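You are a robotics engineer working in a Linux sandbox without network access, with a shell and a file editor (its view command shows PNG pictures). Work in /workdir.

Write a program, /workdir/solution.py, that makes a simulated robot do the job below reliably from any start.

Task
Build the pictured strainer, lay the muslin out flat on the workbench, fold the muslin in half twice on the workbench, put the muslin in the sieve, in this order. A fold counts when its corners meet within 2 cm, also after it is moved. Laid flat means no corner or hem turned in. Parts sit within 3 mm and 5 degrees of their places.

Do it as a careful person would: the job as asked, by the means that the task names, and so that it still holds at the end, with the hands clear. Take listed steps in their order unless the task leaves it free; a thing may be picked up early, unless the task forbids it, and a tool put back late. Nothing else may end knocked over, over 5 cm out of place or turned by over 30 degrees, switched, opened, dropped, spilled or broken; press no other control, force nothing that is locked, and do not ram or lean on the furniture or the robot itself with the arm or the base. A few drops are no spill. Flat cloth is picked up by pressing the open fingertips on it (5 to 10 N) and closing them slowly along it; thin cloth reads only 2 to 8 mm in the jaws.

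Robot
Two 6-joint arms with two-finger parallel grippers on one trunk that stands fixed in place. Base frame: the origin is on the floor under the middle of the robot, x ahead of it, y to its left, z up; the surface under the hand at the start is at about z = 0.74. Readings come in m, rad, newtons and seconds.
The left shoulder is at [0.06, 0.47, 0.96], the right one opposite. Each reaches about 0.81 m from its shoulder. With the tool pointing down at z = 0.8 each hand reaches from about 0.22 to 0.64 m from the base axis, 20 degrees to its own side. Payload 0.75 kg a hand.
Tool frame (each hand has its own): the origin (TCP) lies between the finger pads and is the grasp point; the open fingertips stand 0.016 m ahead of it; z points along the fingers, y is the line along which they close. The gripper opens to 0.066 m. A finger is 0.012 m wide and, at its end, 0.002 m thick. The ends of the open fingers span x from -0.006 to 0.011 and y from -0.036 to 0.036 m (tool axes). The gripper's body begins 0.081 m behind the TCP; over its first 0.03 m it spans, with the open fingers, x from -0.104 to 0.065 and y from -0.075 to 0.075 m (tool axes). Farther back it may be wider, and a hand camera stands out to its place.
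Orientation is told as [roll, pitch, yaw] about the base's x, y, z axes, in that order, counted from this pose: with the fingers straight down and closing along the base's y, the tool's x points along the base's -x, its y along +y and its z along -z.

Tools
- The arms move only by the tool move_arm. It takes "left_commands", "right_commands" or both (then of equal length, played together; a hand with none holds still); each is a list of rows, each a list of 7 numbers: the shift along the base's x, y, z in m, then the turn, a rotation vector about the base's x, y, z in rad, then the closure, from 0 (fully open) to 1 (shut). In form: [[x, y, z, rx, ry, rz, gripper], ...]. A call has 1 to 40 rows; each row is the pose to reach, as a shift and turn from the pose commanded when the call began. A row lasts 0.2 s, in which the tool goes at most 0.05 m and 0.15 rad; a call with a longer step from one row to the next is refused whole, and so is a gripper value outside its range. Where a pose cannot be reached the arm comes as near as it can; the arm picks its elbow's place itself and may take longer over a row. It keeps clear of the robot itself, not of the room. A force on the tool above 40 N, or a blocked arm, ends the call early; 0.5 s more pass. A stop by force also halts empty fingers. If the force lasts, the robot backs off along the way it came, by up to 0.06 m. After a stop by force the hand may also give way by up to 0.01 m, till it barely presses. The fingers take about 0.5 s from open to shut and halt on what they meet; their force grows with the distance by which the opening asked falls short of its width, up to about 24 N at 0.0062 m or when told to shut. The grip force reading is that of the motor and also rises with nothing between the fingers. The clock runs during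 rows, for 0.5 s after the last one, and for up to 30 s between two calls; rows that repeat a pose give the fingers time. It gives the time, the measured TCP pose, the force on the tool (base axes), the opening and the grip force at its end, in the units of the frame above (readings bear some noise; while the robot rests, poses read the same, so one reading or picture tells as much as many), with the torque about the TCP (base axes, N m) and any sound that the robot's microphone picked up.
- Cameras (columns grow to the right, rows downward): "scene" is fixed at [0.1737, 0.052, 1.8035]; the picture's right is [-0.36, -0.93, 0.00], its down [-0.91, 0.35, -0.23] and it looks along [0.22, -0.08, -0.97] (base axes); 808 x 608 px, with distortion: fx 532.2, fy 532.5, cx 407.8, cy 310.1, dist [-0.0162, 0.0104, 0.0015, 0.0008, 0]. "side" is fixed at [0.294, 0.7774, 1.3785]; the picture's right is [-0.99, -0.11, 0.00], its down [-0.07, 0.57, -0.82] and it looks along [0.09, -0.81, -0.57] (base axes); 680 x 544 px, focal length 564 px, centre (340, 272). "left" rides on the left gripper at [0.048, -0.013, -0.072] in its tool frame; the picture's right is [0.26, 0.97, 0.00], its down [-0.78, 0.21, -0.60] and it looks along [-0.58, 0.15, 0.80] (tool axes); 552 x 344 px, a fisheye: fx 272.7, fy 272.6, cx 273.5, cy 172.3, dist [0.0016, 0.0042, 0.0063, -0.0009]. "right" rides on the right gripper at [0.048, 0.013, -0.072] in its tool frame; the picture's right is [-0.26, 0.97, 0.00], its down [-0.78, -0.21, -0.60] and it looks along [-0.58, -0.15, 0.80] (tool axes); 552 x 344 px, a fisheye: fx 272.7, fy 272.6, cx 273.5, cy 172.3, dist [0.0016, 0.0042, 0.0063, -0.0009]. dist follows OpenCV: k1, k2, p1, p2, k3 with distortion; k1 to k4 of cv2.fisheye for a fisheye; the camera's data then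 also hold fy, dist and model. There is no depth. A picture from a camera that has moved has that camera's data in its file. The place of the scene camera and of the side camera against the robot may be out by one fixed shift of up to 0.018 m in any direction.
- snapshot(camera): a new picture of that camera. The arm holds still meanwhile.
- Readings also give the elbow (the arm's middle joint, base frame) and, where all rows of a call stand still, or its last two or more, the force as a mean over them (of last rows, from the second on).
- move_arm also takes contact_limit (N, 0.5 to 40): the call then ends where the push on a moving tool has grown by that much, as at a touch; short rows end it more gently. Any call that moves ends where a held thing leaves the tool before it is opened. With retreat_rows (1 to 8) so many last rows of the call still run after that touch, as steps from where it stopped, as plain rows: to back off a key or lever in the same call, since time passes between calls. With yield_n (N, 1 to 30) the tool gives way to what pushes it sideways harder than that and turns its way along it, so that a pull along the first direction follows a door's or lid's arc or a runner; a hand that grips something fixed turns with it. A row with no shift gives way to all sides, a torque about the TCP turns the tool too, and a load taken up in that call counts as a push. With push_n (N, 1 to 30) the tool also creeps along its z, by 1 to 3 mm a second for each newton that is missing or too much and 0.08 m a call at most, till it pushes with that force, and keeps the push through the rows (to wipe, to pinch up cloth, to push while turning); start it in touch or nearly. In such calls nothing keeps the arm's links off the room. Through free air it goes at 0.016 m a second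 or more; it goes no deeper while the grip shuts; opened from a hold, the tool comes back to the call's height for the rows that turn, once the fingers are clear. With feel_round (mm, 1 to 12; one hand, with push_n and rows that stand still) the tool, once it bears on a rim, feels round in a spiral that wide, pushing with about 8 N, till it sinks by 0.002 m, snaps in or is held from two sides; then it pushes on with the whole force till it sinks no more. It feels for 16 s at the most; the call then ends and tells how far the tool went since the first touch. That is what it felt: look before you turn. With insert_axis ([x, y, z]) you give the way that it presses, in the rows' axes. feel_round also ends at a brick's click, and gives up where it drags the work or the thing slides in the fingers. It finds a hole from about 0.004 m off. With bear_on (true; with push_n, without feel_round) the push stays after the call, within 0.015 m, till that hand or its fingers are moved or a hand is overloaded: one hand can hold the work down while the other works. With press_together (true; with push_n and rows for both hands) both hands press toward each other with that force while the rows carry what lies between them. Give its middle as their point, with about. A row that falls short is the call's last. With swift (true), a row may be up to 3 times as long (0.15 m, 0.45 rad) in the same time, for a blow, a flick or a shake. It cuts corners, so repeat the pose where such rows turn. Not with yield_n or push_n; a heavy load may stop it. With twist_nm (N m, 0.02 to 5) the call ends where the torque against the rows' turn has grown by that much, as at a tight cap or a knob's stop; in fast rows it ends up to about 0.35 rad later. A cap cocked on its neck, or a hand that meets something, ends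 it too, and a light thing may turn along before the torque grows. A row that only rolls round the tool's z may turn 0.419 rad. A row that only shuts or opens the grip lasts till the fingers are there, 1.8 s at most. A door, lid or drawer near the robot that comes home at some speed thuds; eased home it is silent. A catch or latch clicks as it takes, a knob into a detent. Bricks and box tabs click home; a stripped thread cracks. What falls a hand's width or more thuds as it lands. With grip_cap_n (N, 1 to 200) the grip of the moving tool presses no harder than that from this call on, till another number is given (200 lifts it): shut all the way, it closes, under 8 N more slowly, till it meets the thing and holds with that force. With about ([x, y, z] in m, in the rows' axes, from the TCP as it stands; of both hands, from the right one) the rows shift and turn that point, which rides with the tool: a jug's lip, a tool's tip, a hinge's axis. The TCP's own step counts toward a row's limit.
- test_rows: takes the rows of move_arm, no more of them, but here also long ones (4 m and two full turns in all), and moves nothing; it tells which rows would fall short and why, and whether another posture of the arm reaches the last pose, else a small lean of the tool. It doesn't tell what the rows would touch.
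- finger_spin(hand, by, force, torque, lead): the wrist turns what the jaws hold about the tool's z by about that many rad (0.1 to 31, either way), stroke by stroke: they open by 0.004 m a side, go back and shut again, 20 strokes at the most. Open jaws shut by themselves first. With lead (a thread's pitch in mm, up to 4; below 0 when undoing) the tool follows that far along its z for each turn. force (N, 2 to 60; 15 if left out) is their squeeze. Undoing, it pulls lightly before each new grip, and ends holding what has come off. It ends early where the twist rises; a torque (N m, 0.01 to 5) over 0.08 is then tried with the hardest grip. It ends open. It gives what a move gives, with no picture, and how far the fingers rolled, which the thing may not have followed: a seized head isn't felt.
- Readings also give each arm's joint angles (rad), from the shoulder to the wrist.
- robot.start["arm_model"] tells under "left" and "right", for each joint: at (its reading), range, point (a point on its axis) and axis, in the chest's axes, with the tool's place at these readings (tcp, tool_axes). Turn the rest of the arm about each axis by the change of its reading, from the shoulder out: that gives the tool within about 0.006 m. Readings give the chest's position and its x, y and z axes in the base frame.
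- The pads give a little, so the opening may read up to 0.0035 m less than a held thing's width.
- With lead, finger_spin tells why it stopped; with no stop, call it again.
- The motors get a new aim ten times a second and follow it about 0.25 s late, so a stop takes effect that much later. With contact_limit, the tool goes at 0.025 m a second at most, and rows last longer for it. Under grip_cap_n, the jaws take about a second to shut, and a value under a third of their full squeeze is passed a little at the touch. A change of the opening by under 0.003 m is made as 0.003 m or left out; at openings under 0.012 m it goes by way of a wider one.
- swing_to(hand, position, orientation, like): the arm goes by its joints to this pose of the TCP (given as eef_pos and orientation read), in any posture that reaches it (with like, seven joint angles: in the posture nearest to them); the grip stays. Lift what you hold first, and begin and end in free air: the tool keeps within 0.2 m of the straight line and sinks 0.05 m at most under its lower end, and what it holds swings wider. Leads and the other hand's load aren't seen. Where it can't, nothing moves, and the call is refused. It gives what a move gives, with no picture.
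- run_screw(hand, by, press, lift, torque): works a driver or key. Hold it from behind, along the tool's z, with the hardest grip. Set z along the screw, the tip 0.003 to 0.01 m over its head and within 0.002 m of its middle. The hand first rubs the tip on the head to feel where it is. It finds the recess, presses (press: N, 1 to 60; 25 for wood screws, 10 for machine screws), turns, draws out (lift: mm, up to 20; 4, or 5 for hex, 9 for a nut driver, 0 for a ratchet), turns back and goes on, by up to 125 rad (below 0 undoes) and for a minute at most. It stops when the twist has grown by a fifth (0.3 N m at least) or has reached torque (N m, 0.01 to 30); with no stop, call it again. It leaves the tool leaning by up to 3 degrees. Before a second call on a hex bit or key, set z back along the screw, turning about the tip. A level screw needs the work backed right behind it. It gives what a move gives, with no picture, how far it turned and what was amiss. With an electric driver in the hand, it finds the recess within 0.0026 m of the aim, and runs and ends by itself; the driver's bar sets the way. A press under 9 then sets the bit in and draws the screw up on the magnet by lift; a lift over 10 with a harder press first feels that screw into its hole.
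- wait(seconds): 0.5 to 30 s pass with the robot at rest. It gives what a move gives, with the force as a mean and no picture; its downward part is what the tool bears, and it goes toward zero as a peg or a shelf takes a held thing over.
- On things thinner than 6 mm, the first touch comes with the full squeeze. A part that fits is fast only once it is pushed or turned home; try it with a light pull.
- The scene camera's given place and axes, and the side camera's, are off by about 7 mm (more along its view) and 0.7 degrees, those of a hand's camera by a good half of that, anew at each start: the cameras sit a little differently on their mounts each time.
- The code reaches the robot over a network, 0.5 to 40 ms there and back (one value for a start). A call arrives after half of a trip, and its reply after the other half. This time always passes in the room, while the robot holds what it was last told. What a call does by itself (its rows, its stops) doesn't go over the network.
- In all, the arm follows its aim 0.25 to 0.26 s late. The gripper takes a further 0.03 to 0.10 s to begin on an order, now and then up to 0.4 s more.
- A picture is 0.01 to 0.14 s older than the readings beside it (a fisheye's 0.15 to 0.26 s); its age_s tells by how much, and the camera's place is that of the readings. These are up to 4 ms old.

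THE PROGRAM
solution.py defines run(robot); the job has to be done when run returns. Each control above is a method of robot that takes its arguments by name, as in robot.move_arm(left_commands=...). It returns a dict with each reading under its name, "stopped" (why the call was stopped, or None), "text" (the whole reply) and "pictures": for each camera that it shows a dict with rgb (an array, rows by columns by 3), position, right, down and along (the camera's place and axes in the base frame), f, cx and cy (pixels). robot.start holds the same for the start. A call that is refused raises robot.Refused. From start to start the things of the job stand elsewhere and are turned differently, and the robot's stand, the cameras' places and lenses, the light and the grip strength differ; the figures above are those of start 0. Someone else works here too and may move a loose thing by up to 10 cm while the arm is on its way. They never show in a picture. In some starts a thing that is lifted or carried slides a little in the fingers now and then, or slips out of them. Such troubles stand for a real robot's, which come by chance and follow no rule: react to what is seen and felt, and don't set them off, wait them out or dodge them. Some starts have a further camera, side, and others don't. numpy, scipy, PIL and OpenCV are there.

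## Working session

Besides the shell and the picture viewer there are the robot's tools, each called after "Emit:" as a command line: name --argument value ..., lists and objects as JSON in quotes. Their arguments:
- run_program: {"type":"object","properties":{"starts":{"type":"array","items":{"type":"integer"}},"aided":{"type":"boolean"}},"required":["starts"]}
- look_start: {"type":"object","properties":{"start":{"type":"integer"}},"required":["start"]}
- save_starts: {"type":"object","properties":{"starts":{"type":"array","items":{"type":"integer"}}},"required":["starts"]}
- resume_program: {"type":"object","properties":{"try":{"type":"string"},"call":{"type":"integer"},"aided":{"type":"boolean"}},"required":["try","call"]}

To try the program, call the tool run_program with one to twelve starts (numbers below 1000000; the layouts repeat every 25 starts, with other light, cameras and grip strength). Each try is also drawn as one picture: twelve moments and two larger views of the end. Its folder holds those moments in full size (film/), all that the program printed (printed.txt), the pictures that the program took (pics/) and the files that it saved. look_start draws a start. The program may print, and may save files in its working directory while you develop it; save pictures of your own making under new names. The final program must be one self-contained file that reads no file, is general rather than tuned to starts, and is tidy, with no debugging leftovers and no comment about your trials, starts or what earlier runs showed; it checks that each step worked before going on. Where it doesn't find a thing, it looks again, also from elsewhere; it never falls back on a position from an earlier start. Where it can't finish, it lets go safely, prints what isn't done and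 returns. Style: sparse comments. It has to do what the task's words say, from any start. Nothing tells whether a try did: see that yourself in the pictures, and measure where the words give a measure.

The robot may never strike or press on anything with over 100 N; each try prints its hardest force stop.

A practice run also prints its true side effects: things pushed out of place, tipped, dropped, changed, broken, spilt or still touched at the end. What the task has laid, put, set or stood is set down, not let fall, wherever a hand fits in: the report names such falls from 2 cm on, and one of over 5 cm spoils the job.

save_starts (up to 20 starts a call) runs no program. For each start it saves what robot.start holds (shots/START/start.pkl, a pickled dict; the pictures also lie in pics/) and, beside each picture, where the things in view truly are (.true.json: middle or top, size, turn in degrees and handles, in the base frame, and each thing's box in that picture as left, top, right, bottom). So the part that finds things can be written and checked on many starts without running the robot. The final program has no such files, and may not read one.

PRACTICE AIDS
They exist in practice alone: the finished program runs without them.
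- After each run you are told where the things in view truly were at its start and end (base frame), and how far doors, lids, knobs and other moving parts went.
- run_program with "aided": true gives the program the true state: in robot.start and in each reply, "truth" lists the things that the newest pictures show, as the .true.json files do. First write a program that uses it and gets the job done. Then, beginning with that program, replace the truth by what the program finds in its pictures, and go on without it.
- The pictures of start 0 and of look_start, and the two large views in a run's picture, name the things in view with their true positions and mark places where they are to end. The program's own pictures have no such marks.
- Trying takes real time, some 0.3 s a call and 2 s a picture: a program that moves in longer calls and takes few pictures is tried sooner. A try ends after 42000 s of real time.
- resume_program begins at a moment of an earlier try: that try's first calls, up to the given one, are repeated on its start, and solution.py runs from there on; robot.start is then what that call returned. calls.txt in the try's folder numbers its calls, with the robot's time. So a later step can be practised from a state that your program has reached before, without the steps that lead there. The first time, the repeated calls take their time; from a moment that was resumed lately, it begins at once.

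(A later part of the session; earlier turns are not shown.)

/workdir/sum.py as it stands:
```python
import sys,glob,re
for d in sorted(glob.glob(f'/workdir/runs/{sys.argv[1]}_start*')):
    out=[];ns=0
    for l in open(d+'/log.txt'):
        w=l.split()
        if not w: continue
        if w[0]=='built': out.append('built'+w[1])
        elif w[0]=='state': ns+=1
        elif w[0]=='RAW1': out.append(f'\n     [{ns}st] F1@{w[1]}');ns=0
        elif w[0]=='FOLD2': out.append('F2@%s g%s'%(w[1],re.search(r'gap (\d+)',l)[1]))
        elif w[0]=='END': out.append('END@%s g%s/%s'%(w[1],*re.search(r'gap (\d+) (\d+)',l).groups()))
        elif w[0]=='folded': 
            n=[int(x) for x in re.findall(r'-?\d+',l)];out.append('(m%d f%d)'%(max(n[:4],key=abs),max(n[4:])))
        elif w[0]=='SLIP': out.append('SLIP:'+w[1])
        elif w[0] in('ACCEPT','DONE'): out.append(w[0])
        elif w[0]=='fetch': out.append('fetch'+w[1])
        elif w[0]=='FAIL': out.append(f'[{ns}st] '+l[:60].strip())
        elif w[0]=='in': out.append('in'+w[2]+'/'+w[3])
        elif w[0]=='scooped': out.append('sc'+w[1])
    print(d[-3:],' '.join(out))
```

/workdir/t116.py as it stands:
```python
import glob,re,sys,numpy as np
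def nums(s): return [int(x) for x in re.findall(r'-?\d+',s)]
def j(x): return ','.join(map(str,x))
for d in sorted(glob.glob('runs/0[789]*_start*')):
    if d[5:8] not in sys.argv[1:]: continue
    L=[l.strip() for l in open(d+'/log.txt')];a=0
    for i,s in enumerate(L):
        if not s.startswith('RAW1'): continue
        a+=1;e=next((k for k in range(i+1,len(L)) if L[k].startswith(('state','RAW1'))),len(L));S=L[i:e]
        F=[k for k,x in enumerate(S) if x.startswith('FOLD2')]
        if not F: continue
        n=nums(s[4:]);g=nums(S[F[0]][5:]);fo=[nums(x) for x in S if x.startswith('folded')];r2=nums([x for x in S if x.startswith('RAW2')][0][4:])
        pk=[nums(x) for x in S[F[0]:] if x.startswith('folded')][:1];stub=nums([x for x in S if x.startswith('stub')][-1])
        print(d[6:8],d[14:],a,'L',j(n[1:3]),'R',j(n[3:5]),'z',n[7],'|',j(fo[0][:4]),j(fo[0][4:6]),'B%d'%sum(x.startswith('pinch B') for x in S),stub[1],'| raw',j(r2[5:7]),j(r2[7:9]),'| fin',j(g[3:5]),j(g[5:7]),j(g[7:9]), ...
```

```bash
cd /workdir; python3 sum.py 086 2>&1 | cut -c1-220 | head -40; python3 t116.py 086 2>&1 | cut -c1-200 | head -70
```

```text
175 built227 
     [7st] F1@486 (m8 f6) F2@583 g5 (m-5 f0) sc2.9 END@640 g7/9 in1.02/0 ACCEPT DONE
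176 SLIP:watch SLIP:watch SLIP:watch SLIP:watch built466 
     [3st] F1@576 (m-6 f3) F2@674 g7 (m-5 f0) sc2.7 END@721 g19/20 in1.02/0 ACCEPT DONE
178 built228 
     [3st] F1@343 (m-5 f4) F2@440 g34 (m14 f11) SLIP:folded 
     [5st] F1@575 (m4 f4) F2@694 g28 (m-5 f8) SLIP:folded 
     [22st] F1@1305 (m4 f11) F2@1403 g41 (m-9 f0) SLIP:folded [7st] FAIL Failure('time') [('run', 2823), ('work', 2590), ('flatt DONE
179 built244 
     [4st] F1@369 (m3 f7) F2@463 g5 (m-4 f0) sc6.5 SLIP:pick_up 
     [12st] F1@882 (m-6 f10) F2@974 g22 (m-6 f0) sc5.4 END@1029 g25/25 in0.99/0 ACCEPT DONE
181 built234 
     [5st] F1@402 (m-11 f0) SLIP:folded 
     [3st] F1@517 (m-5 f4) F2@614 g9 (m-4 f1) sc2.6 END@662 g9/14 in0.99/0 ACCEPT DONE
184 built248 
     [7st] F1@494 (m4 f0) F2@596 g17 (m-4 f1) sc1.8 SLIP:pick_up 
     [16st] F1@1309 (m-3 f5) F2@1410 g22 (m-9 f5) SLIP:folded [6st] FAIL Failure('time') [('run', 2823), ('work', 2590), ('flatt DONE
188 built251 
     [4st] F1@364 (m3 f3) F2@458 g9 (m-4 f2) sc2.5 END@508 g8/9 in1.01/0 ACCEPT DONE
190 built315 
     [3st] F1@450 (m6 f9) F2@597 g12 (m-5 f0) sc2.4 END@645 g14/15 in1.0/0 ACCEPT DONE
191 built223 
     [8st] F1@493 (m-2 f4) F2@589 g10 (m-4 f1) sc3.8 END@636 g11/17 in1.0/0 ACCEPT DONE
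194 built266 
     [2st] F1@356 (m-13 f17) SLIP:folded 
     [3st] F1@449 (m-9 f17) F2@545 g17 (m-9 f7) SLIP:folded SLIP:lead 
     [24st] F1@1284 (m-6 f12) F2@1382 g18 (m-6 f1) sc6.2 END@1430 g19/19 in0.99/0 ACCEPT DONE
197 built233 SLIP:stretch 
     [6st] F1@466 (m3 f1) F2@563 g9 (m-5 f2) sc2.7 END@615 g10/14 in1.02/0 ACCEPT DONE
199 built232 
     [3st] F1@330 (m-3 f4) F2@433 g21 (m9 f11) SLIP:folded 
     [8st] F1@718 (m3 f9) F2@813 g14 (m-3 f0) sc3.4 END@858 g13/20 in1.0/0 ACCEPT DONE
86 175 1 L 3,-5 R 1,12 z 2 | 0,8,1,2 0,6 B1 -11 | raw 11,0 8,3 | fin 1,2 1,4 2,-1 g5/10 | (-5, 0)
86 176 1 L -2,4 R 0,9 z 15 | -6,0,2,-1 0,0 B1 -8 | raw 0,10 2,3 | fin -2,3 -2,7 2,3 g7/8 | (-5, 0)
86 178 1 L 3,-2 R -5,7 z 17 | -5,4,1,1 0,0 B1 -8 | raw 6,38 7,18 | fin 0,1 -27,20 -20,8 g34/34 | (14, 11)
86 178 2 L 2,-1 R -4,-4 z 15 | -1,0,-1,4 4,0 B1 -7 | raw 4,-16 -6,-21 | fin 3,7 1,9 8,-18 g28/30 | (-5, 8)
86 178 3 L 11,-2 R 30,10 z 16 | -3,4,-1,-1 0,6 B1 -9 | raw 36,0 9,-1 | fin -3,2 34,20 4,-3 g41/41 | (-9, 0)
86 179 1 L -1,-3 R 2,11 z 15 | 1,3,2,2 0,7 B1 -8 | raw 0,5 5,6 | fin -1,0 -2,0 1,-4 g5/13 | (-4, 0)
86 179 2 L 0,3 R -2,17 z 11 | -6,0,4,4 10,9 B1 -6 | raw 17,-15 15,-7 | fin -8,-6 14,-8 2,-6 g22/22 | (-6, 0)
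86 181 2 L -3,1 R 0,17 z 7 | -2,1,1,-5 0,1 B1 -9 | raw 7,-6 7,0 | fin -5,-3 -3,-4 -2,-9 g9/14 | (-4, 1)
86 184 1 L 9,-3 R 2,9 z 18 | -3,2,0,4 0,0 B1 -13 | raw 28,5 3,6 | fin 1,2 16,1 -1,-1 g17/17 | (-4, 1)
86 184 2 L 12,-16 R -4,2 z 15 | -3,1,2,2 0,5 B1 -9 | raw 6,5 38,-70 | fin 16,-2 0,12 6,-6 g22/26 | (-9, 5)
86 188 1 L -2,-1 R 9,6 z 2 | 0,3,-1,0 1,3 B1 -5 | raw 12,9 8,2 | fin -2,3 -2,8 3,1 g9/15 | (-4, 2)
86 190 1 L 3,-12 R -5,21 z 11 | -4,6,0,-3 0,9 B1 -9 | raw 3,-4 16,-3 | fin -5,-1 7,0 3,-2 g12/15 | (-5, 0)
86 191 1 L 3,-9 R 0,7 z 1 | -2,-1,-2,2 0,0 B1 -10 | raw 6,-6 6,-5 | fin 10,1 5,4 6,0 g10/19 | (-4, 1)
86 194 2 L 16,1 R -3,11 z 2 | -4,7,-2,-9 0,17 B1 -8 | raw 13,-9 21,-10 | fin -1,8 7,15 15,6 g17/21 | (-9, 7)
86 194 3 L -6,-2 R 3,9 z 5 | -6,6,0,-2 9,6 B1 -6 | raw 13,-8 5,-6 | fin 0,-2 16,2 -1,-5 g18/18 | (-6, 1)
86 197 1 L 18,-10 R 4,20 z 7 | 1,3,-2,0 1,0 B1 -8 | raw 6,-1 12,2 | fin -3,9 -1,4 -1,1 g9/11 | (-5, 2)
86 199 1 L -8,-7 R 8,20 z 9 | -3,2,0,3 4,0 B2 -9 | raw 2,4 -6,-8 | fin -4,-3 -17,13 -17,-4 g21/21 | (9, 11)
86 199 2 L -6,5 R 6,12 z 7 | -2,2,2,3 9,8 B1 -8 | raw 3,2 -3,-3 | fin 1,6 2,1 2,-8 g14/19 | (-3, 0)
```

```bash
cd /workdir; cat src/dev.py | head -120; cat src/main.py; cat strip.py; cat mk.sh
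```

```text
import pickle, os
np.set_printoptions(linewidth=200, suppress=True, precision=4)
LOG=[]
KNOWN={}
def print(*a):
    with open('log.txt','a') as f: f.write(' '.join(str(x) for x in a)+'\n')
def note_truth(T):
    legs=[t for t in T if t['name']=='bamboo leg']
    if legs: KNOWN['legs']=legs
    KNOWN.update({t['name']:t for t in T[::-1]})
_look=Rig.look
def look(self,arm=None,tag=''):
    name=arm.name if arm else 'scene'
    r=self.robot.snapshot(camera=name);T=r.get('truth') or []
    if not KNOWN: note_truth(self.robot.start.get('truth') or [])
    note_truth(T)
    view=View(r['pictures'][name])
    if arm: view.pose=arm.pose@arm.mount
    elif self.scene_pose is not None: view.pose=self.scene_pose
    import sys
    tag=tag or sys._getframe(1).f_code.co_name
    LOG.append(1);view.number=len(LOG);view.truth=T
    state={a.name:dict(pose=a.pose,q=a.q,errors=a.errors,mount=a.mount,width=a.width) for a in self.arms}
    pickle.dump((name,tag,dict(r['pictures'][name],pose=view.pose,state=state,calls=CALLS[0]),T),open('snap%03d.pkl'%len(LOG),'wb'))
    return view
Rig.look=look
def side(rig,tag=''):
    try: r=rig.robot.snapshot(camera='side')
    except rig.robot.Refused: return
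    LOG.append(1);pickle.dump(('side',tag,r['pictures']['side'],r.get('truth') or []),open('snap%03d.pkl'%len(LOG),'wb'))
CALLS=[0]
_take=Rig.take
def take(self,reply):
    self.clock=reply['clock']
    import re,sys
    where=[]
    fr=sys._getframe(1)
    while fr: where.append(fr.f_code.co_name);fr=fr.f_back
    where='<'.join(w for w in where if w not in('send','play','move','go','travel','run','<module>'))[:28]
    if reply['stopped']: print('   STOP',round(reply['clock'],1),where,reply['stopped'][8:52])
    for m in re.findall(r'(\w+) hand out of reach[^(]*\(([^)]*)',reply['text']): 
        if reply['clock']>DEV.get('short',0)+3: print('   SHORT',round(reply['clock'],1),where,m[0],m[1][:30])
        DEV['short']=reply['clock']
    return _take(self,reply)
Rig.take=take
def save_state(job,name='state.pkl'):
    pickle.dump(dict(arms={a.name:(a.errors,a.mount,a.nominal) for a in job.rig.arms},scene=job.rig.scene_pose,stand=job.stand,board=job.board,known=KNOWN),open(name,'wb'))
def load_state(job,name):
    d=pickle.load(open(name,'rb'))
    for a in job.rig.arms: a.errors,a.mount,a.nominal=d['arms'][a.name]
    job.rig.scene_pose,job.stand,job.board=d['scene'],d['stand'],d['board'];KNOWN.update(d['known'])
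def true_stand():
    s=KNOWN['drip stand'];return level([*s['centre'][:2],np.radians(s['yaw']+90)],BOARD)
def dev_leg(b,view,corner):
    if 'legs' not in KNOWN: return ''
    S=true_stand();want=np.array([corner[0]*.0875,corner[1]*.0875,SOCKET_FLOOR+LEG/2])
    d,t=min(((apply(inv(S),t['centre'])-want,t['tilt']) for t in KNOWN['legs']),key=lambda x:norm(x[0]))
    return 'TRUE',(d*1000).round(1),t
def dev_sieve(b,view):
    t=[t for t in view.truth if t['name']=='sieve' and 'centre' in t]
    if not t: return ''
    t=t[0];S=true_stand()
    return 'TRUE',(apply(inv(S),t['centre'])*1000).round(1),t['tilt'],wrap(t['yaw']-KNOWN['drip stand']['yaw'],90),t['foot_top_z']

def start_no():
    import re
    return int(re.search(r'start(\d+)',os.getcwd())[1])
def quick(job):
    name=f'/workdir/states/{start_no()}.pkl'
    if os.path.exists(name): load_state(job,name);job.park()
    else: job.calibrate();save_state(job)
def mus():
    m=KNOWN['muslin'];return np.array(m['own_corners']),m.get('lies_open')
def true_corners(f):
    G=f.job.stand@inv(true_stand());c=apply(G,mus()[0]);c[:,2]=mus()[0][:,2];return c
def try_build(job):
    job.calibrate();save_state(job)
    b=Builder(job)
    try: b.legs();b.sieve()
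    except Failure as e:
        print('FAIL',e);job.rig.jaws({a:0.06 for a in job.rig.arms});job.park()
    save_state(job,'built.pkl')
    print('end',job.rig.clock)
def mm(x): return np.round(np.asarray(x)*1000).astype(int)

import itertools
DEV={}
def ordered(f,box):
    c=true_corners(f);ways=[np.roll(c[::d],k,0) for d in (1,-1) for k in range(4)]
    return min(ways,key=lambda x:np.sum(np.minimum(norm(x[:,:2]-box),.15)))
def dev_pinch(f,grasps,how):
    for arm in grasps: f.rig.look(arm,'pinched')
    c=true_corners(f);name=[n+str(w.index(how)) for n,w in (('H',AT_HEM),('T',TOP_LAYER),('B',BOTH_LAYERS)) if how in w][0]
    print('  pinch',name,*[f'{a.name[0]}{a.width*1000:.1f} t{np.sort(mm(norm(c-a.tip)))[0]} s{np.degrees(f.grips[a].skew):.0f}' for a,(T,e) in grasps.items()],'#',len(LOG))
def dev_hang(f):
    f.rig.look(None,'hang');side(f.rig,'hang');c=true_corners(f);out=[]
    for a in f.rig.arms:
        i=np.argmin(norm(c-a.tip));b=min([(i+1)%4,(i-1)%4],key=lambda m:c[m,2]);out.append(norm(c[b]-a.tip))
    print('  hang',mm(out),'f',*[round(float(np.dot(a.force[:2],f.leftward))) for a in f.rig.arms])
def dev_state(f,patch,box,flaws):
    if f.rig.clock>DEV.get('limit',1e9)-50: raise Failure('time')
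    if patch.area<.5*SIDE**2: return print('state',round(f.rig.clock),mus()[1],'#',len(LOG))
    c=ordered(f,box);d=norm(c[:,:2]-box-.004*unit(box.mean(0)-box))
    print('state',round(f.rig.clock),mus()[1],*[f'{mm(x)}/{mm(y)}z{mm(p[2]-BENCH)}' for x,y,p in zip(flaws,d,c)],'at',mm(f.local(box[0])-f.local(f.home)),'#',len(LOG))
def dev_half(f,tips,flaws,leads):
    c=true_corners(f);low=c[np.argsort(c[:,2])[:2]];low=low[np.argsort(-low[:,1])];p=np.array([t.p for t in tips])
    print('  half',mm(flaws),'lead',mm(leads),'w',mm(f.local(p[0])-f.local(f.home))[1],'off',mm(f.local(low[:,:2])-f.local(p)).ravel(),'#',len(LOG))
    DEV['low']=[int(np.argmin(norm(c-p))) for p in low]
def dev_save(job): save_state(job)
def dev_tips(f,tag):
    _tips(f,tag)
    if f.rig.clock>DEV.get('limit',1e9) and tag in('raw1','raw2','comb','wiped','back'): raise Failure('time')
def _tips(f,tag):
    f.rig.look(None,tag);c=true_corners(f);a,b=DEV.get('low',(0,1));d=(b-a)%4;c=c[[a,(a-d)%4,(b+d)%4,b]];loc=f.local(c[:,:2])
    if tag.endswith('1'): print(tag.upper(),round(f.rig.clock),'L',mm(loc[1]-loc[0]),'R',mm(loc[2]-loc[3]),'z',mm(c[:,2]-BENCH),'#',len(LOG))
    else: print(tag.upper(),round(f.rig.clock),mm(loc[0]-f.local(f.home if tag!='end' else f.job.stand[:2,3])),*mm(loc[1:]-loc[0]),'z',mm(c[:,2]-BENCH),'gap',mm(norm(loc[:,None]-loc).max()),mm(norm(c[:,None]-c).max()),'#',len(LOG))
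def trace_build(*a):
    with open('build.txt','a') as f: f.write(' '.join(str(x) for x in a)+'\n')


STEPS = ['building the strainer', 'laying the muslin out flat', 'folding it in half twice', 'putting it in the sieve']


def run(robot):
    job, worker = Job(robot), None
    try:
        for kind in Builder, Folder:
            worker = kind(job)
            dev_begin(worker)
            worker.work()
    except Exception as trouble:
        failed(trouble)
        report(f"Not done: {', '.join(STEPS[job.done:])} ({trouble}).")
        for step in ([worker.put_down] if worker else []) + [job.park]:
                step()
    dev_end(job)
"""strip.py [out]: the program without development code."""
import ast,re,sys
FILES='base edges arm reach parts calib cloth job build fold main'.split()
t=''.join(open(f'/workdir/src/{f}.py').read() for f in FILES)
def devcall(n):
    if not isinstance(n,ast.Call): return False
    f=n.func
    while isinstance(f,(ast.Attribute,ast.Call)): f=f.value if isinstance(f,ast.Attribute) else f.func
    return isinstance(f,ast.Name) and (f.id in('print','trace_build','side','failed','DEV') or f.id.startswith('dev_'))
def dev(s):
    if isinstance(s,ast.Expr): return devcall(s.value)
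    if isinstance(s,ast.Assign) and len(s.targets)==1:
        return ast.unparse(s.targets[0]) in('self.counts','self.view','self.angles') or ast.unparse(s.targets[0]).startswith('DEV')
    if isinstance(s,(ast.If,ast.For)): return not s.orelse and all(map(dev,s.body))
    return False
lines=t.split('\n');kill=set()
for n in ast.walk(ast.parse(t)):
    if isinstance(n,ast.stmt) and dev(n): kill|=set(range(n.lineno-1,n.end_lineno))
t='\n'.join(l for i,l in enumerate(lines) if i not in kill)
def edit(t,fn):
    while True:
        lines=t.split('\n');off=[0]
        for l in lines: off.append(off[-1]+len(l)+1)
        pos=lambda n:(off[n.lineno-1]+n.col_offset,off[n.end_lineno-1]+n.end_col_offset)
        for n in ast.walk(ast.parse(t)):
            r=fn(n,pos,t)
            if r: t=t[:r[0]]+r[2]+t[r[1]:];break
        else: return t
TAGGED={'look':1,'see':0,'close_up':2,'see_packet':1}
def istag(a): return isinstance(a,ast.Constant) and isinstance(a.value,str) or isinstance(a,ast.Name) and a.id=='tag'
def fn(n,pos,t):
    if isinstance(n,ast.Call):
        if isinstance(n.func,ast.Name) and n.func.id=='var': return *pos(n),t[slice(*pos(n.args[1]))]
        if isinstance(n.func,ast.Attribute) and n.func.attr in TAGGED and any(map(istag,n.args)):
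            args=[t[slice(*pos(a))] for a in n.args if not istag(a)]
            if args==['None']: args=[]
            return pos(n.func)[1],pos(n)[1],'('+', '.join(args)+')'
t=edit(t,fn)
t=re.sub(r", tag='\w*'",'',t).replace(' and dev_count()','').replace(' and dev_enough(self)','').replace('report(','print(')
t=re.sub(r'\n{4,}','\n\n\n',t).rstrip()+'\n'
out=sys.argv[1] if len(sys.argv)>1 else '/workdir/solution.py'
open(out,'w').write(t);compile(t,out,'exec')
tree=ast.parse(t);used={n.id for n in ast.walk(tree) if isinstance(n,ast.Name) and isinstance(n.ctx,ast.Load)}|{n.attr for n in ast.walk(tree) if isinstance(n,ast.Attribute) and isinstance(n.ctx,ast.Load)}
made={n.name for n in ast.walk(tree) if isinstance(n,(ast.FunctionDef,ast.ClassDef))}|{n.id for n in ast.walk(tree) if isinstance(n,ast.Name) and isinstance(n.ctx,ast.Store)}|{n.attr for n in ast.walk(tree) if isinstance(n,ast.Attribute) and isinstance(n.ctx,ast.Store)}|{(a.asname or a.name) for n in ast.walk(tree) if isinstance(n,(ast.Import,ast.ImportFrom)) for a in n.names}|{n.arg for n in ast.walk(tree) if isinstance(n,ast.arg)}|{n.name for n in ast.walk(tree) if isinstance(n,ast.ExceptHandler)}
import builtins
print('lines',t.count('\n'),'unused',sorted(x for x in made-used if x and not x.startswith('_')))
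print('undefined',sorted({n.id for n in ast.walk(tree) if isinstance(n,ast.Name)}-made-set(dir(builtins))))
print('long',sum(len(l)>160 for l in t.split('\n')))
#!/bin/bash
cd /workdir; cat src/base.py src/edges.py src/arm.py src/reach.py src/parts.py src/calib.py $(ls src/cloth.py 2>/dev/null) src/job.py $(ls src/build.py src/fold.py 2>/dev/null) "$@" > solution.py; python3 -m py_compile solution.py
```

```bash
cd /workdir; sed -n 1,430p src/fold.py
```

```text
class Pinch:
    """Where the fingertips press, counted from the hem inward; how much lower the outer one stands; the force;
    the inner one's share of the closing; and the openings between which the hold is good."""

    def __init__(self, outer, inner, lower, force=7.0, share=0.0, good=(0.00115, GAPE)):
        self.inner, self.gap, self.rock = inner, inner - outer, -lower / (inner - outer)
        self.force, self.share, self.good = force, share, good


AT_HEM = [Pinch(-0.006, 0.024, 0.0006), Pinch(-0.007, 0.028, 0.0013), Pinch(-0.009, 0.038, 0.002)]
TOP_LAYER = [Pinch(0.01, depth, 0.0, 7.0, 0.5) for depth in (0.038, 0.044, 0.054)]
BOTH_LAYERS = [Pinch(-0.005, depth, lower, 11.0, good=(0.0017, 0.0065)) for depth, lower in ((0.035, 0.0016), (0.041, 0.0026), (0.041, 0.0005))]
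FOR_HEAP = [(1, AT_HEM, (0, -1)), (-1, TOP_LAYER, (1, 0)), (-1, TOP_LAYER, (1, 0)), (0, TOP_LAYER, (1, 0))]
FOR_STRIP, FOR_PACKET = [(1, TOP_LAYER, (-0.5, -1)), FOR_HEAP[1]], [(0, TOP_LAYER, (-1, 0.3))]
STRIP, PACKET = np.array([SIDE + 0.004, SIDE / 2 + 0.001, SIDE + 0.007, SIDE / 2 - 0.001]), SIDE / 2 + np.array([0.008, 0.008, 0.006, 0.007])
GYRATION = 0.146
WIPES = [Pinch(depth - 0.064, depth, -0.004, 5.0) for depth in (0.108, 0.08, 0.058)]


class Grip:
    """How a hand pinched the cloth: where, how deep, its lean, and its closing line's skew to the normal of the held edge."""

    def __init__(self, arm, T, p, e, normal, depth):
        (yaw, tilt), bearing = yaw_and_tilt(T), arm.bearing(p)
        self.p, self.e, self.normal, self.depth = p, e, normal, depth
        self.skew = wrap(heading(e) - heading(normal))
        self.yaw, self.lean, self.rock = bearing + wrap(yaw - bearing) - self.skew, tilt @ toward(yaw), tilt @ toward(yaw + np.pi / 2)

    def face(self, normal):
        self.yaw, self.normal = self.yaw + wrap(heading(normal) - heading(self.normal)), normal

    def attitude(self, way=None):
        """Yaw and tilt that leave the cloth untwisted while it hangs, or while it runs from the fingers along a way."""
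        if way is None:
            return self.yaw, self.lean * toward(self.yaw) + np.clip(self.skew, -1.2, 1.2) * turned(self.normal, np.pi / 2)
        skew = self.skew * np.sign(way @ self.normal)
        self.e = turned(way, np.clip(skew, -0.5, 0.5))
        return self.yaw + skew, turned(np.array([self.lean, self.rock]), self.yaw + skew)


class Scoop:
    """A hand slanting along the bench's edge, so that its lower finger can dip beside it and pass under a jutting corner.

    The wrist may be nearly straight in this stance, so its joints are held still."""
    BITE, DROOP, STACK, ASKEW = 0.026, 0.009, 0.015, 0.35
    FINGER = np.array([[x * (0.0065 + 0.42 * back), y * (0.002 + 0.28 * back), -back] for x in (-1, 1) for y in (0, 1) for back in np.arange(0, 0.06, 0.002)])

    def __init__(self, arm, place, ahead, yaw, slant, roll):
        R = spin(2, yaw) @ spin(1, roll) @ rot([-slant, 0, 0]) @ DOWN
        self.arm, self.R, self.dip = arm, spin(2, heading(ahead)) @ R, min(-GAPE * R[2, 1] - self.STACK, self.DROOP - self.BITE * R[2, 2])
        finger, bite = self.FINGER @ R.T, (self.DROOP - self.dip) / R[2, 2]
        self.out, self.under = finger[finger[:, 2] < self.dip, 0].max() + 0.002, 0.012 + self.dip * R[1, 2] / R[2, 2]
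        self.jut = 0.032 + 0.6 * max(self.out - 0.015, 0)
        self.q = arm.ik(self.placed(self.R, place - self.out * ahead, -self.dip))
        self.cost = 0.3 * self.out + 0.6 * max(self.out - 0.015, 0) - bite + 0.01 * (roll + abs(yaw - 0.6) - slant)
        self.angles = np.round([yaw, slant, roll], 2)

    @staticmethod
    def placed(R, xy, height, opening=GAPE):
        return frame(R, at(xy, BENCH + height) - R @ [0, opening / 2, TIP])

    def pose(self, xy, height, opening=GAPE, eased=0.0):
        """The hand's pose with its lower fingertip at a place; as eased goes to 1 the wrist goes over into a well bent posture."""
        q = self.q.copy()
        roll, pitch = np.interp(eased, [0, 0.3, 1], [q[3], q[3], 0]), np.interp(eased, [0, 0.3, 1], [q[4], max(q[4], 0.25), 0.5])
        q[3:] = roll, pitch, q[3] + q[5] - roll
        for _ in range(10):
            q[:3] = (q + self.arm.ik(self.placed(self.arm.fk(q)[:3, :3], xy, height, opening)))[:3] / 2
        return self.arm.fk(q)

    def way_out(self, start, end, opening=GAPE):
        return [self.pose(p[:2], p[2], opening, t) for p, t in zip(np.linspace(start, end, 11), np.linspace(0, 1, 11))]


class Bench:
    """The free part of the bench: finds the muslin on it, and pinches, leads, drags and smooths it."""
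    NEAR, FAR, EDGE, END = -0.232, 0.17, -0.12, -0.55
    BRINK = -0.241

    def __init__(self, job):
        self.job, self.rig = job, job.rig
        self.left, self.right = job.rig.arms
        self.bench = job.board @ inv(BOARD_FROM_STAND)
        self.ahead, self.leftward = self.bench[:2, 0], self.bench[:2, 1]
        self.plan = Plan(self.bench[:2, 3] + [-0.34, -0.66], self.bench[:2, 3] + [0.28, -0.02], 0.001)
        u, w = self.local(self.plan.grid()).transpose(2, 0, 1)
        self.zone = (u > self.NEAR) & (u < self.FAR) & (w < self.EDGE) & (w > self.END)
        self.hands = Hands(self.rig, self.obstacles())
        self.home, self.grips = self.choose_home(), {}

    def world(self, uw):
        return apply(self.bench, at(uw, 0.0))[..., :2]

    def local(self, xy):
        return apply(inv(self.bench), at(xy, 0.0))[..., :2]

    def strainer(self):
        tall = SEAT - BOARD + SIEVE_TALL
        points = [square(SIEVE, z, STEP, n=16).points for z in (tall, tall - 0.024, tall - 0.048, 0.02)]
        points += [[[a * 0.1, b * 0.1, z] for a, b in CORNERS for z in np.arange(0.03, 0.11, 0.015)]]
        return apply(self.job.stand, np.vstack(points))

    def obstacles(self):
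        around = [np.linspace([self.NEAR, self.END - 0.01, 0.045], [self.FAR, self.END - 0.01, 0.045], 30),
                  np.linspace([-0.18, -0.06, 0.012], [-0.18, 0.18, 0.012], 16)]
        around += [np.linspace([self.FAR + 0.02 + 0.3 * z, self.END, z], [self.FAR + 0.02 + 0.3 * z, 0.1, z], 40) for z in (0.05, 0.12, 0.19, 0.26)]
        return np.vstack([self.strainer(), apply(self.bench, np.vstack(around))])

    def choose_home(self):
        """Where the muslin's near left corner is to lie, so that both hands get to their places and the scene camera sees all of it."""
        u, w = np.meshgrid(np.arange(self.NEAR + 0.016, -0.16, 0.004), np.arange(self.END + SIDE + 0.052, self.EDGE - 0.02, 0.004))
        A = self.world(np.stack([u, w], -1).reshape(-1, 2))
        needs = (self.left, 0, 0.68), (self.left, SIDE * self.ahead, 0.775), (self.right, SIDE * self.ahead, 0.69)
        spare = np.min([reach - norm(A + d - arm.shoulder[:2]) for arm, d, reach in needs], 0)
        eye, top = self.rig.scene_pose[:3, 3], self.strainer()
        shadow = self.local(eye + (top - eye) * (BENCH - eye[2]) / (top - eye)[:, 2:])[:, 1].min()
        return A[np.argmax(np.minimum(spare, 0) - 0.1 * norm(A - self.world([-0.19, -0.18])) - np.maximum(0.25 - A[:, 0], 0)
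                           - 0.3 * np.clip(w.ravel() + 0.015 - shadow, 0, 0.03))]

    def follow_strainer(self):
        sieve, seen = find_sieve(self.rig.look(None, 'strainer'), SEAT)
        if seen > 0.45:
            self.job.stand = level(flat(sieve), BOARD)
            self.hands.obstacles = self.obstacles()

    def make_room(self):
        """Pushes the strainer a little back on its board, by the socket of its near right leg, if the left hand has to lean past it."""
        arm, stand = self.right, self.job.stand
        way = unit(stand[:3, 0] + stand[:3, 1])
        length = min((0.048 - self.local(stand[:2, 3])[0]) / (way[:2] @ self.ahead), 0.1)
        if length > 0.015 and norm(self.home + 0.15 * self.ahead - self.left.shoulder[:2]) > 0.685:
            socket = apply(stand, [-SOCKET, -SOCKET, 0.02]) - 0.0135 * way
            track = (-0.06, 0.22, 0.3), (-0.04, 0.12, 0.97), (-0.02, 0.03, 0.97), (-0.012, 0, 0.97)
            path = [arm.hold(socket + d * way + z * UP, lean=lean) for d, z, lean in track]
            self.rig.go(arm, *path, grip=1 - 0.02 / GAPE)
            self.rig.go(arm, arm.hold(socket + length * way, lean=0.97), step=0.006, gain=0)
            self.rig.go(arm, *path[::-1], self.job.rest(arm))
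            self.follow_strainer()
            self.home = self.choose_home()

    def silhouette(self, view, height):
        hidden = cover(view, self.strainer())
        for arm in [] if view.fisheye else self.rig.arms:
            cover(view, apply(arm.pose, PALE_PLATE), hidden)
        mask = largest((self.plan.draw(view, BENCH + height, creamy(view) * (1 - hidden)) > 0.5) & self.zone)
        bare = self.plan.draw(view, BENCH + height, green(view))
        return Patch(self.plan, mask, np.maximum(bare, ~self.zone)) if mask is not None and mask.sum() > 2000 else None

    def see(self, tag='', height=0.003):
        """The muslin from the scene camera, or from the right hand's if something hides a part of it."""
        patch = self.silhouette(self.rig.look(None, tag), height)
        if patch is None or np.sum(~patch.free) > 30:
            middle = self.home + SIDE / 2 * (self.ahead - self.leftward)
            eye = at(middle - 0.1 * toward(self.right.bearing(middle)), BENCH + 0.47)
            self.rig.go(self.right, peer(self.right, eye, at(middle, BENCH)), step=0.048, grip=0.0)
            patch = self.silhouette(self.rig.look(self.right, 'overview'), height) or patch
        if patch is None:
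            raise Failure('the muslin is not on the free part of the bench')
        return patch

    def close_up(self, arm, xy, tag='above'):
        view, plan = self.rig.look(arm, tag), Plan(xy - 0.06, xy + 0.06, 0.0005)
        redness, _, light = cv2.GaussianBlur(tints(view), (0, 0), 1.5).transpose(2, 0, 1)
        clear = 1 - fingers(view, (redness > 0.06) | (light < -1))
        cloth, bare = (plan.draw(view, BENCH + 0.002, layer * clear) for layer in (creamy(view), green(view)))
        mask = largest((cloth > 0.5) & (self.local(plan.grid())[..., 0] > self.BRINK + 0.004))
        return Patch(plan, mask, bare) if mask is not None and mask.sum() > 400 else None

    @staticmethod
    def cleared(view, places, share):
        """Whether cloth is left on no more than about this share of a grid of places."""
        pixels = view.project(at(places, BENCH + 0.002))
        print('  left behind', round(sample(creamy(view), pixels).mean(), 2), round(sample(green(view), pixels).mean(), 2))
        return sample((1 - share) * creamy(view) - share * green(view), pixels).mean() < 0.05

    def wish(self, arm, xy, height, yaw=None, lean=0.25, **options):
        """Fingertips over a place, leaning a little away from the other hand."""
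        yaw = arm.bearing(xy) if yaw is None else yaw
        return Wish(at(xy, BENCH + height), yaw, lean * np.cos(yaw - self.facing(arm, xy)) * toward(yaw), **options)

    def facing(self, arm, xy):
        return heading(toward(arm.bearing(xy)) - 0.5 * arm.side * self.leftward)

    def visit(self, poses, height=0.07, **options):
        """Takes empty hands to poses, over the top of whatever is in the way."""
        routes = {}
        for arm, T in poses.items():
            a, b = arm.tip, tip_of(T)
            path = self.local(a + np.linspace(0, 1, 20)[:, None] * (b - a))
            z = BENCH + (0.22 if np.any((path[:, 1] > -0.15) & (path[:, 0] > -0.2)) else height) * (norm((b - a)[:2]) > 0.06)
            routes[arm] = [at(a, max(a[2], z)), at(b, max(b[2], z))], T
        return self.hands.travel(routes, 0.048, **options)

    def withdraw(self, *arms):
        spots = {self.left: self.world([-0.25, 0.11]), self.right: self.world([-0.15, -0.58])}
        poses = self.hands.stances({arm: self.wish(arm, spots[arm], 0.25) for arm in arms or self.rig.arms})
        self.visit(poses, 0.1, grip=0.2)
        for arm, T in poses.items():
            if not arm.synced:
                self.rig.swing(arm, T)

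    def aim(self, T, corner, depth):
        """T shifted to where the inner finger is to press near a corner, and the closing line into the cloth."""
        e = T[:2, 1] * np.sign(T[:2, 1] @ corner.inward + 1e-9)
        return shifted(T, at(corner.p + depth * unit(corner.inward + e) - tip_of(T)[:2], 0.0)), at(e, 0.0)

    def grasps(self, corners, how):
        def work(T, corner):
            T, e = self.aim(T, corner, depth)
            return [shifted(rocked(T, e, how.rock), -d * e) for d in (how.gap / 2, how.share * how.gap)]

        wishes, depth = {}, how.inner
        for arm, c in corners.items():
            turn = np.clip(c.slant, -0.7, 0.7)
            p, facing = c.p + 0.7 * depth * turned(c.inward, turn / 2), self.facing(arm, c.p)
            yaw = facing + wrap(heading(c.inward) + turn - np.pi / 2 - facing, np.pi)
            wishes[arm] = self.wish(arm, p, 0, yaw, 0.0, level=True, turns=(-1.05 - turn, 1.05 - turn), flip=True, work=lambda T, c=c: work(T, c))
        return {arm: self.aim(T, corners[arm], depth) for arm, T in self.hands.stances(wishes, True).items()}

    def can_pinch(self, corners, how=AT_HEM[0]):
        try:
            return bool(self.grasps(corners, how))
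        except Failure:
            return False

    def stroke(self, grasps, how, gaps, lift):
        """Presses the fingertips down while they shut or open through these gaps, one of them staying where it is."""
        gaps = np.r_[[gaps[0]] * 4, gaps, [gaps[-1]] * 3]
        poses = {arm: [shifted(rocked(T, e, how.rock), (g / 2 + how.share * (how.gap - g)) * (how.rock * UP - e)) for g in gaps]
                 for arm, (T, e) in grasps.items()}
        self.rig.move({arm: [shifted(way[0], z * UP) for z in (0.02, 0.004)] for arm, way in poses.items()}, 0.02, grip=1 - gaps[0] / GAPE)
        poses = {arm: [shifted(way[0], 0.002 * UP), *way[1:]] for arm, way in poses.items()}
        push = np.r_[0, 0, 0.2, 0.55, np.ones(len(gaps) - 5), 0.3][:, None] * -how.force * UP
        self.rig.play(poses, {arm: 1 - gaps / GAPE for arm in poses}, {arm: push for arm in poses}, dogged=True)
        self.rig.move({arm: [shifted(way[-1], lift * UP)] for arm, way in poses.items()}, 0.014, dogged=True, gain=0)

    def pinch(self, corners, how, box):
        """Finds each corner again from close by and pinches it; gives the corners as found."""
        grasps, found = self.grasps(corners, how), {}
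        self.visit({arm: shifted(T, 0.03 * UP - 0.02 * at(T[:2, 2], 0.0) - 0.7 * how.inner * e) for arm, (T, e) in grasps.items()}, grip=0.2)
        for arm, corner in corners.items():
            near = self.close_up(arm, corner.p + 0.02 * corner.inward)
            found[arm] = near.confirm(corner, 0.012 if corner.turn == np.pi / 2 else 0.006) if near else corner
            T, e = grasps[arm] = self.aim(grasps[arm][0], found[arm], how.inner)
            offset = near.align(box, 0.012)[0] - box[0] if near and box is not None else 0
            self.grips[arm] = Grip(arm, T, tip_of(T)[:2] - offset, e[:2], turned(corner.inward, corner.slant), how.inner)
        self.stroke(grasps, how, np.linspace(how.gap, 0, 7), 0.016)
        dev_pinch(self, grasps, how)
        return found

    @staticmethod
    def holds(arm, least=0.0006, most=GAPE):
        return arm.grip == 1 and least < arm.width < most

    def take(self, corners, ways, box=None):
        for how in ways:
            if self.can_pinch(corners, how):
                corners = {arm: c for arm, c in self.pinch(corners, how, box).items() if not self.holds(arm, *how.good)}
                if not corners:
                    return
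                self.release(*corners)
        raise Slip

    def release(self, *arms):
        """Opens the hands away from the cloth, so that its tips fall outward. A hem between two hands is slackened first, or it would snap back."""
        if len(arms) > 1 and all(map(self.holds, arms)):
            self.rig.play({arm: [shifted(arm.pose, 0.0015 * unit(self.rig.other(arm).tip - arm.tip))] * 2 for arm in arms}, gain=0)
        plans = {}
        for arm in arms:
            outward, slant = at(unit(arm.pose[:2, 1]), 0.0) * -np.sign(arm.pose[:2, 1] @ self.grips[arm].e), abs(arm.pose[2, 1])
            track = np.array([(4, 0), (8, 0), (8, 0), (12, 10), (15, 40)]) + slant * np.array([(0, 5), (0, 10), (15, 12), (20, 0), (20, 0)])
            plans[arm] = [shifted(arm.pose, d * outward + z * UP) for d, z in track / 1000]
        self.rig.play(plans, {arm: [1 - 0.024 / GAPE] * 5 for arm in arms}, gain=0, dogged=True)

    def slide(self, places, gap=0.064, turn=0.0):
        """Presses the right hand's fingertips on the cloth and slides it over the bench through some places, turning evenly on the way."""
        arm, start = self.right, places[0]
        steps = np.vstack([start] + [np.linspace(a, b, int(norm(b - a) / 0.013) + 2) for a, b in zip(places, places[1:])] + [places[-1]] * 2)
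        moves = np.diff(steps, axis=0, prepend=[start])
        turns = turn * np.cumsum(norm(moves)) / (norm(moves).sum() + 1e-6)

        def way(T):
            return [level([*p, a]) @ level([*-start, 0]) @ T for p, a in zip(steps, turns)]

        wish = self.wish(arm, start, 0.001, heading(self.ahead) + 0.3 - turn, 0.0, level=True, turns=(-0.6, 1.2), work=lambda T: way(T)[::-2])
        T = self.hands.stances({arm: wish})[arm]
        self.visit({arm: shifted(T, 0.04 * UP)}, grip=1 - gap / GAPE)
        self.rig.go(arm, shifted(T, 0.002 * UP), step=0.015)
        self.rig.play({arm: way(T)}, forces={arm: [-2 * UP, *at(150 * moves[1:-1], -5.0), -UP]}, dogged=True)
        if turn:
            self.rig.play({arm: [shifted(way(T)[-1], at(np.clip(places[-1] - arm.tip[:2], -0.01, 0.01), 0.0))] * 2}, forces={arm: [-4 * UP, -UP]}, dogged=True)
        print('  slide', len(places), mm(self.local(places[-1]) - self.local(start)), round(np.degrees(turn)), 'miss', mm(self.local(arm.tip[:2]) - self.local(places[-1])))
        self.rig.go(arm, shifted(way(T)[-1], 0.04 * UP), step=0.015, dogged=True, gain=0)

    def lead(self, tracks, way=None, step=0.035, **options):
        """Leads hands that hold cloth through places over the bench; at the end the cloth hangs, or runs along a way."""
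        ends = self.hands.stances({arm: Wish(track[-1] + BENCH * UP, *self.grips[arm].attitude(way)) for arm, track in tracks.items()})
        paths = self.hands.route({arm: ([p + BENCH * UP for p in track[:-1]], ends[arm]) for arm, track in tracks.items()})
        strainer = self.strainer()
        room = min(gap_to(between(A, B, t), strainer) for arm, path in paths.items() for A, B in zip([arm.pose, *path], path) for t in (0.33, 0.67, 1))
        if room < 0:
            print('  ROOM', mm(room))
        if room < -0.008 or self.rig.move(paths, step, gain=0.8 * (len(tracks) < 2), **options)['stopped'] or not all(map(self.holds, tracks)):
            raise Slip
        for _ in range(2):
            if any(not arm.synced and apart(arm.pose, T)[0] > 0.008 for arm, T in ends.items()) and way is not None:
                print('  again', *[mm(apart(arm.pose, T)[0]) for arm, T in ends.items()])
                self.rig.move({arm: [T] for arm, T in ends.items()}, step, gain=0.1)

    def draw(self, starts, along, track, way=None, step=0.03):
        """Leads hands from their starts through steps along a direction and up."""
        self.lead({arm: [p + at(d * along, h) for d, h in track] for arm, p in starts.items()}, way, step)

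    def hoist(self, places):
        """Lifts the held cloth to hang from some places, and lets it come to rest."""
        self.lead({arm: [at(arm.tip, max(arm.tip[2] - BENCH, 0.03)), at(0.6 * arm.tip + 0.4 * p, 0.7 * p[2]), p] for arm, p in places.items()}, rest=4)

    def put_down(self):
        """Draws whatever still hangs from a hand out over the bench toward home, and lets go."""
        arms, diagonal = [arm for arm in self.rig.arms if self.holds(arm)], unit(self.ahead - self.leftward)
        if any(arm.tip[2] > BENCH + 0.045 for arm in arms):
            arm, other = arms[-1], self.rig.other(arms[-1])
            self.rig.jaws({other: 0.04})
            self.withdraw(other)
            track = [arm.tip + 0.05 * UP] + [at(self.home + d * diagonal, BENCH + h) for d, h in ((0.24, 0.37), (0.24, 0.3), (0.04, 0.04))]
            self.hands.travel({arm: (track, self.hands.stances({arm: self.wish(arm, self.home + 0.022 * diagonal, 0.015)})[arm])}, 0.035)
            arms = [arm]
        if arms:
            self.release(*arms)
        self.withdraw()


class Folder(Bench):
    def __init__(self, job):
        super().__init__(job)
        self.tolerance, self.creased, self.stance = 0.0, np.zeros(4), None

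    def pair(self, first, second, hand):
        """Corners for the left and the right hand; hand is 1 if the cloth lies to the left of the edge between them."""
        return {self.left: first.slanted(hand * np.pi / 4), self.right: second.slanted(-hand * np.pi / 4)}

    def take_edge(self, corners, box=None, ways=AT_HEM):
        self.take(corners, ways, box)
        for grip in self.grips.values():
            grip.face(np.sign(corners[self.left].slant) * self.ahead)

    def stretch(self):
        """Draws the hanging cloth taut, moving the right hand out until it trails its command; gives the span to keep."""
        arm, start = self.right, self.right.pose
        room = min(self.local(arm.tip)[1] - self.END - 0.03, 0.36 - norm(self.left.tip - arm.tip))
        for d in np.arange(0.02, room, 0.02):
            self.rig.go(arm, shifted(start, at(-d * self.leftward, 0.0)), step=0.014, gain=0)
            lag = d + (arm.pose - start)[:2, 3] @ self.leftward
            DEV.setdefault('lags', []).append(int(mm(lag)))
            if not all(map(self.holds, self.rig.arms)):
                raise Slip
            if lag > 0.006:
                break
        print('  stretch', DEV.pop('lags', ''), mm(norm(self.left.tip - arm.tip)))
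        return norm(self.left.tip - arm.tip) - 0.004

    def lay(self):
        """Hangs the cloth from both hands and draws it out over the bench toward the robot."""
        first, length = at(self.home + 0.02 * self.ahead - 0.012 * self.leftward, 0.0), SIDE - 0.018
        far = max([length] + [d for d in length + np.arange(0, 0.07, 0.005) if norm(first[:2] + d * self.ahead - self.left.shoulder[:2]) < 0.8
                              and self.local(first)[0] + d < self.FAR - 0.03])
        top, across = first + at(far * self.ahead, length + 0.025), at(-self.leftward, 0.0)
        self.hoist({self.left: top, self.right: top + np.clip(norm(self.left.tip - self.right.tip), 0.19, 0.21) * across})
        span, short = self.stretch(), at(self.left.tip - top, 0.0)
        dev_hang(self)
        track = first + np.array([short + at((far - 0.01) * self.ahead, length), at(0.025 * self.ahead, 0.024), 0.012 * UP])
        self.lead({self.left: track, self.right: track + (span - np.array([[0], [0.006], [0.01]])) * across}, self.ahead, 0.03)

    def drape(self, places):
        """Draws the lower half of the cloth up over the bench's edge; from these places it would hang down to home."""
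        out = self.NEAR - 0.024 - self.local(self.home)[0]
        self.hoist({arm: p + at(out * self.ahead, 0.025) for arm, p in places.items()})
        track = [(out, -0.06), (0.05, -0.075), (0.11, -0.09), (SIDE / 2 + 0.012, -0.095), (SIDE / 2 + 0.004, 0.01 - SIDE / 2)]
        self.draw(places, self.ahead, track, None, 0.025)

    def spread(self, hand, ways, side):
        """Lays a heap out by the corner at home and the one furthest to a side, or by that one alone if hand is 0.

        Whichever corner hung lowest lies furthest away afterwards."""
        print('  spread', hand)
        self.creased = np.array([1, 1, 0, 0])
        for attempt in range(4):
            patch = self.see('heap', 0.01)
            corners = patch.corners()
            first = max(corners, key=lambda c: c.p @ (0.5 * self.leftward - 0.85 * self.ahead) + 0.012 * c.turn)
            seconds = sorted(corners, key=lambda c: -self.local(c.p) @ side - 0.004 * c.turn)
            if not hand:
                self.take({self.right: seconds[0]}, ways)
                self.rig.go(self.right, shifted(self.right.pose, 0.06 * UP))
                break
            for second in seconds[:3 if attempt > 1 and norm(first.p - self.home) < 0.035 else 1]:
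                if self.can_pinch(self.pair(first, second, hand), ways[0]):
                    self.take_edge(self.pair(first, second, hand), None, ways)
                    return self.lay()
            shift = self.home - first.p + 0.02 * first.inward
            shift -= max(self.local(patch.rim + shift)[:, 1].max() + 0.004 - self.EDGE, 0) * self.leftward
            if not attempt and norm(shift) > 0.03:
                start = patch.middle + (0.1 * patch.area / SIDE ** 2 - 0.01) * unit(shift)
                self.slide([start, start + shift], 0.045)
            else:
                self.slide([first.p + 0.022 * first.inward, self.home + 0.012 * (self.ahead - self.leftward)], 0.013)
            self.withdraw(self.right)

    def shove(self, middle, area, shift, turn, lead):
        """Slides and turns the cloth, pressing so far beside its middle that it follows as one piece; gives where points go."""
        def moved(p, t=1.0):
            return middle + t * turned(shift, (t - 1) * turn / 2) + turned(p - middle, t * turn)

        aside = GYRATION * area * turn / (norm(shift) + 1e-6)
        start = middle + turned(np.array([lead, -aside]), heading(shift) - turn / 2)
        gap = np.clip(np.sqrt(area) - 2 * abs(aside) - 0.05, 0.02, 0.064)
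        self.slide([moved(start, t) for t in np.linspace(0, 1, 2 + int(abs(turn) / 0.2))], gap, turn + 1e-6)
        return moved

    @property
    def berth(self):
        return self.home + max(self.NEAR + 0.024 - self.local(self.home)[0], 0.004) * self.ahead

    def way_home(self, patch, box, anchor):
        """The shift of the cloth's middle and the turn that square it up, with a point of it at home."""
        turn = wrap(heading(self.ahead - self.leftward) - heading(box[2] - box[0]))
        goal = self.berth - max(self.local(self.berth + turned(patch.rim - anchor, turn))[:, 1].max() + 0.008 - self.EDGE, 0) * self.leftward
        return goal + turned(patch.middle - anchor, turn) - patch.middle, turn
```

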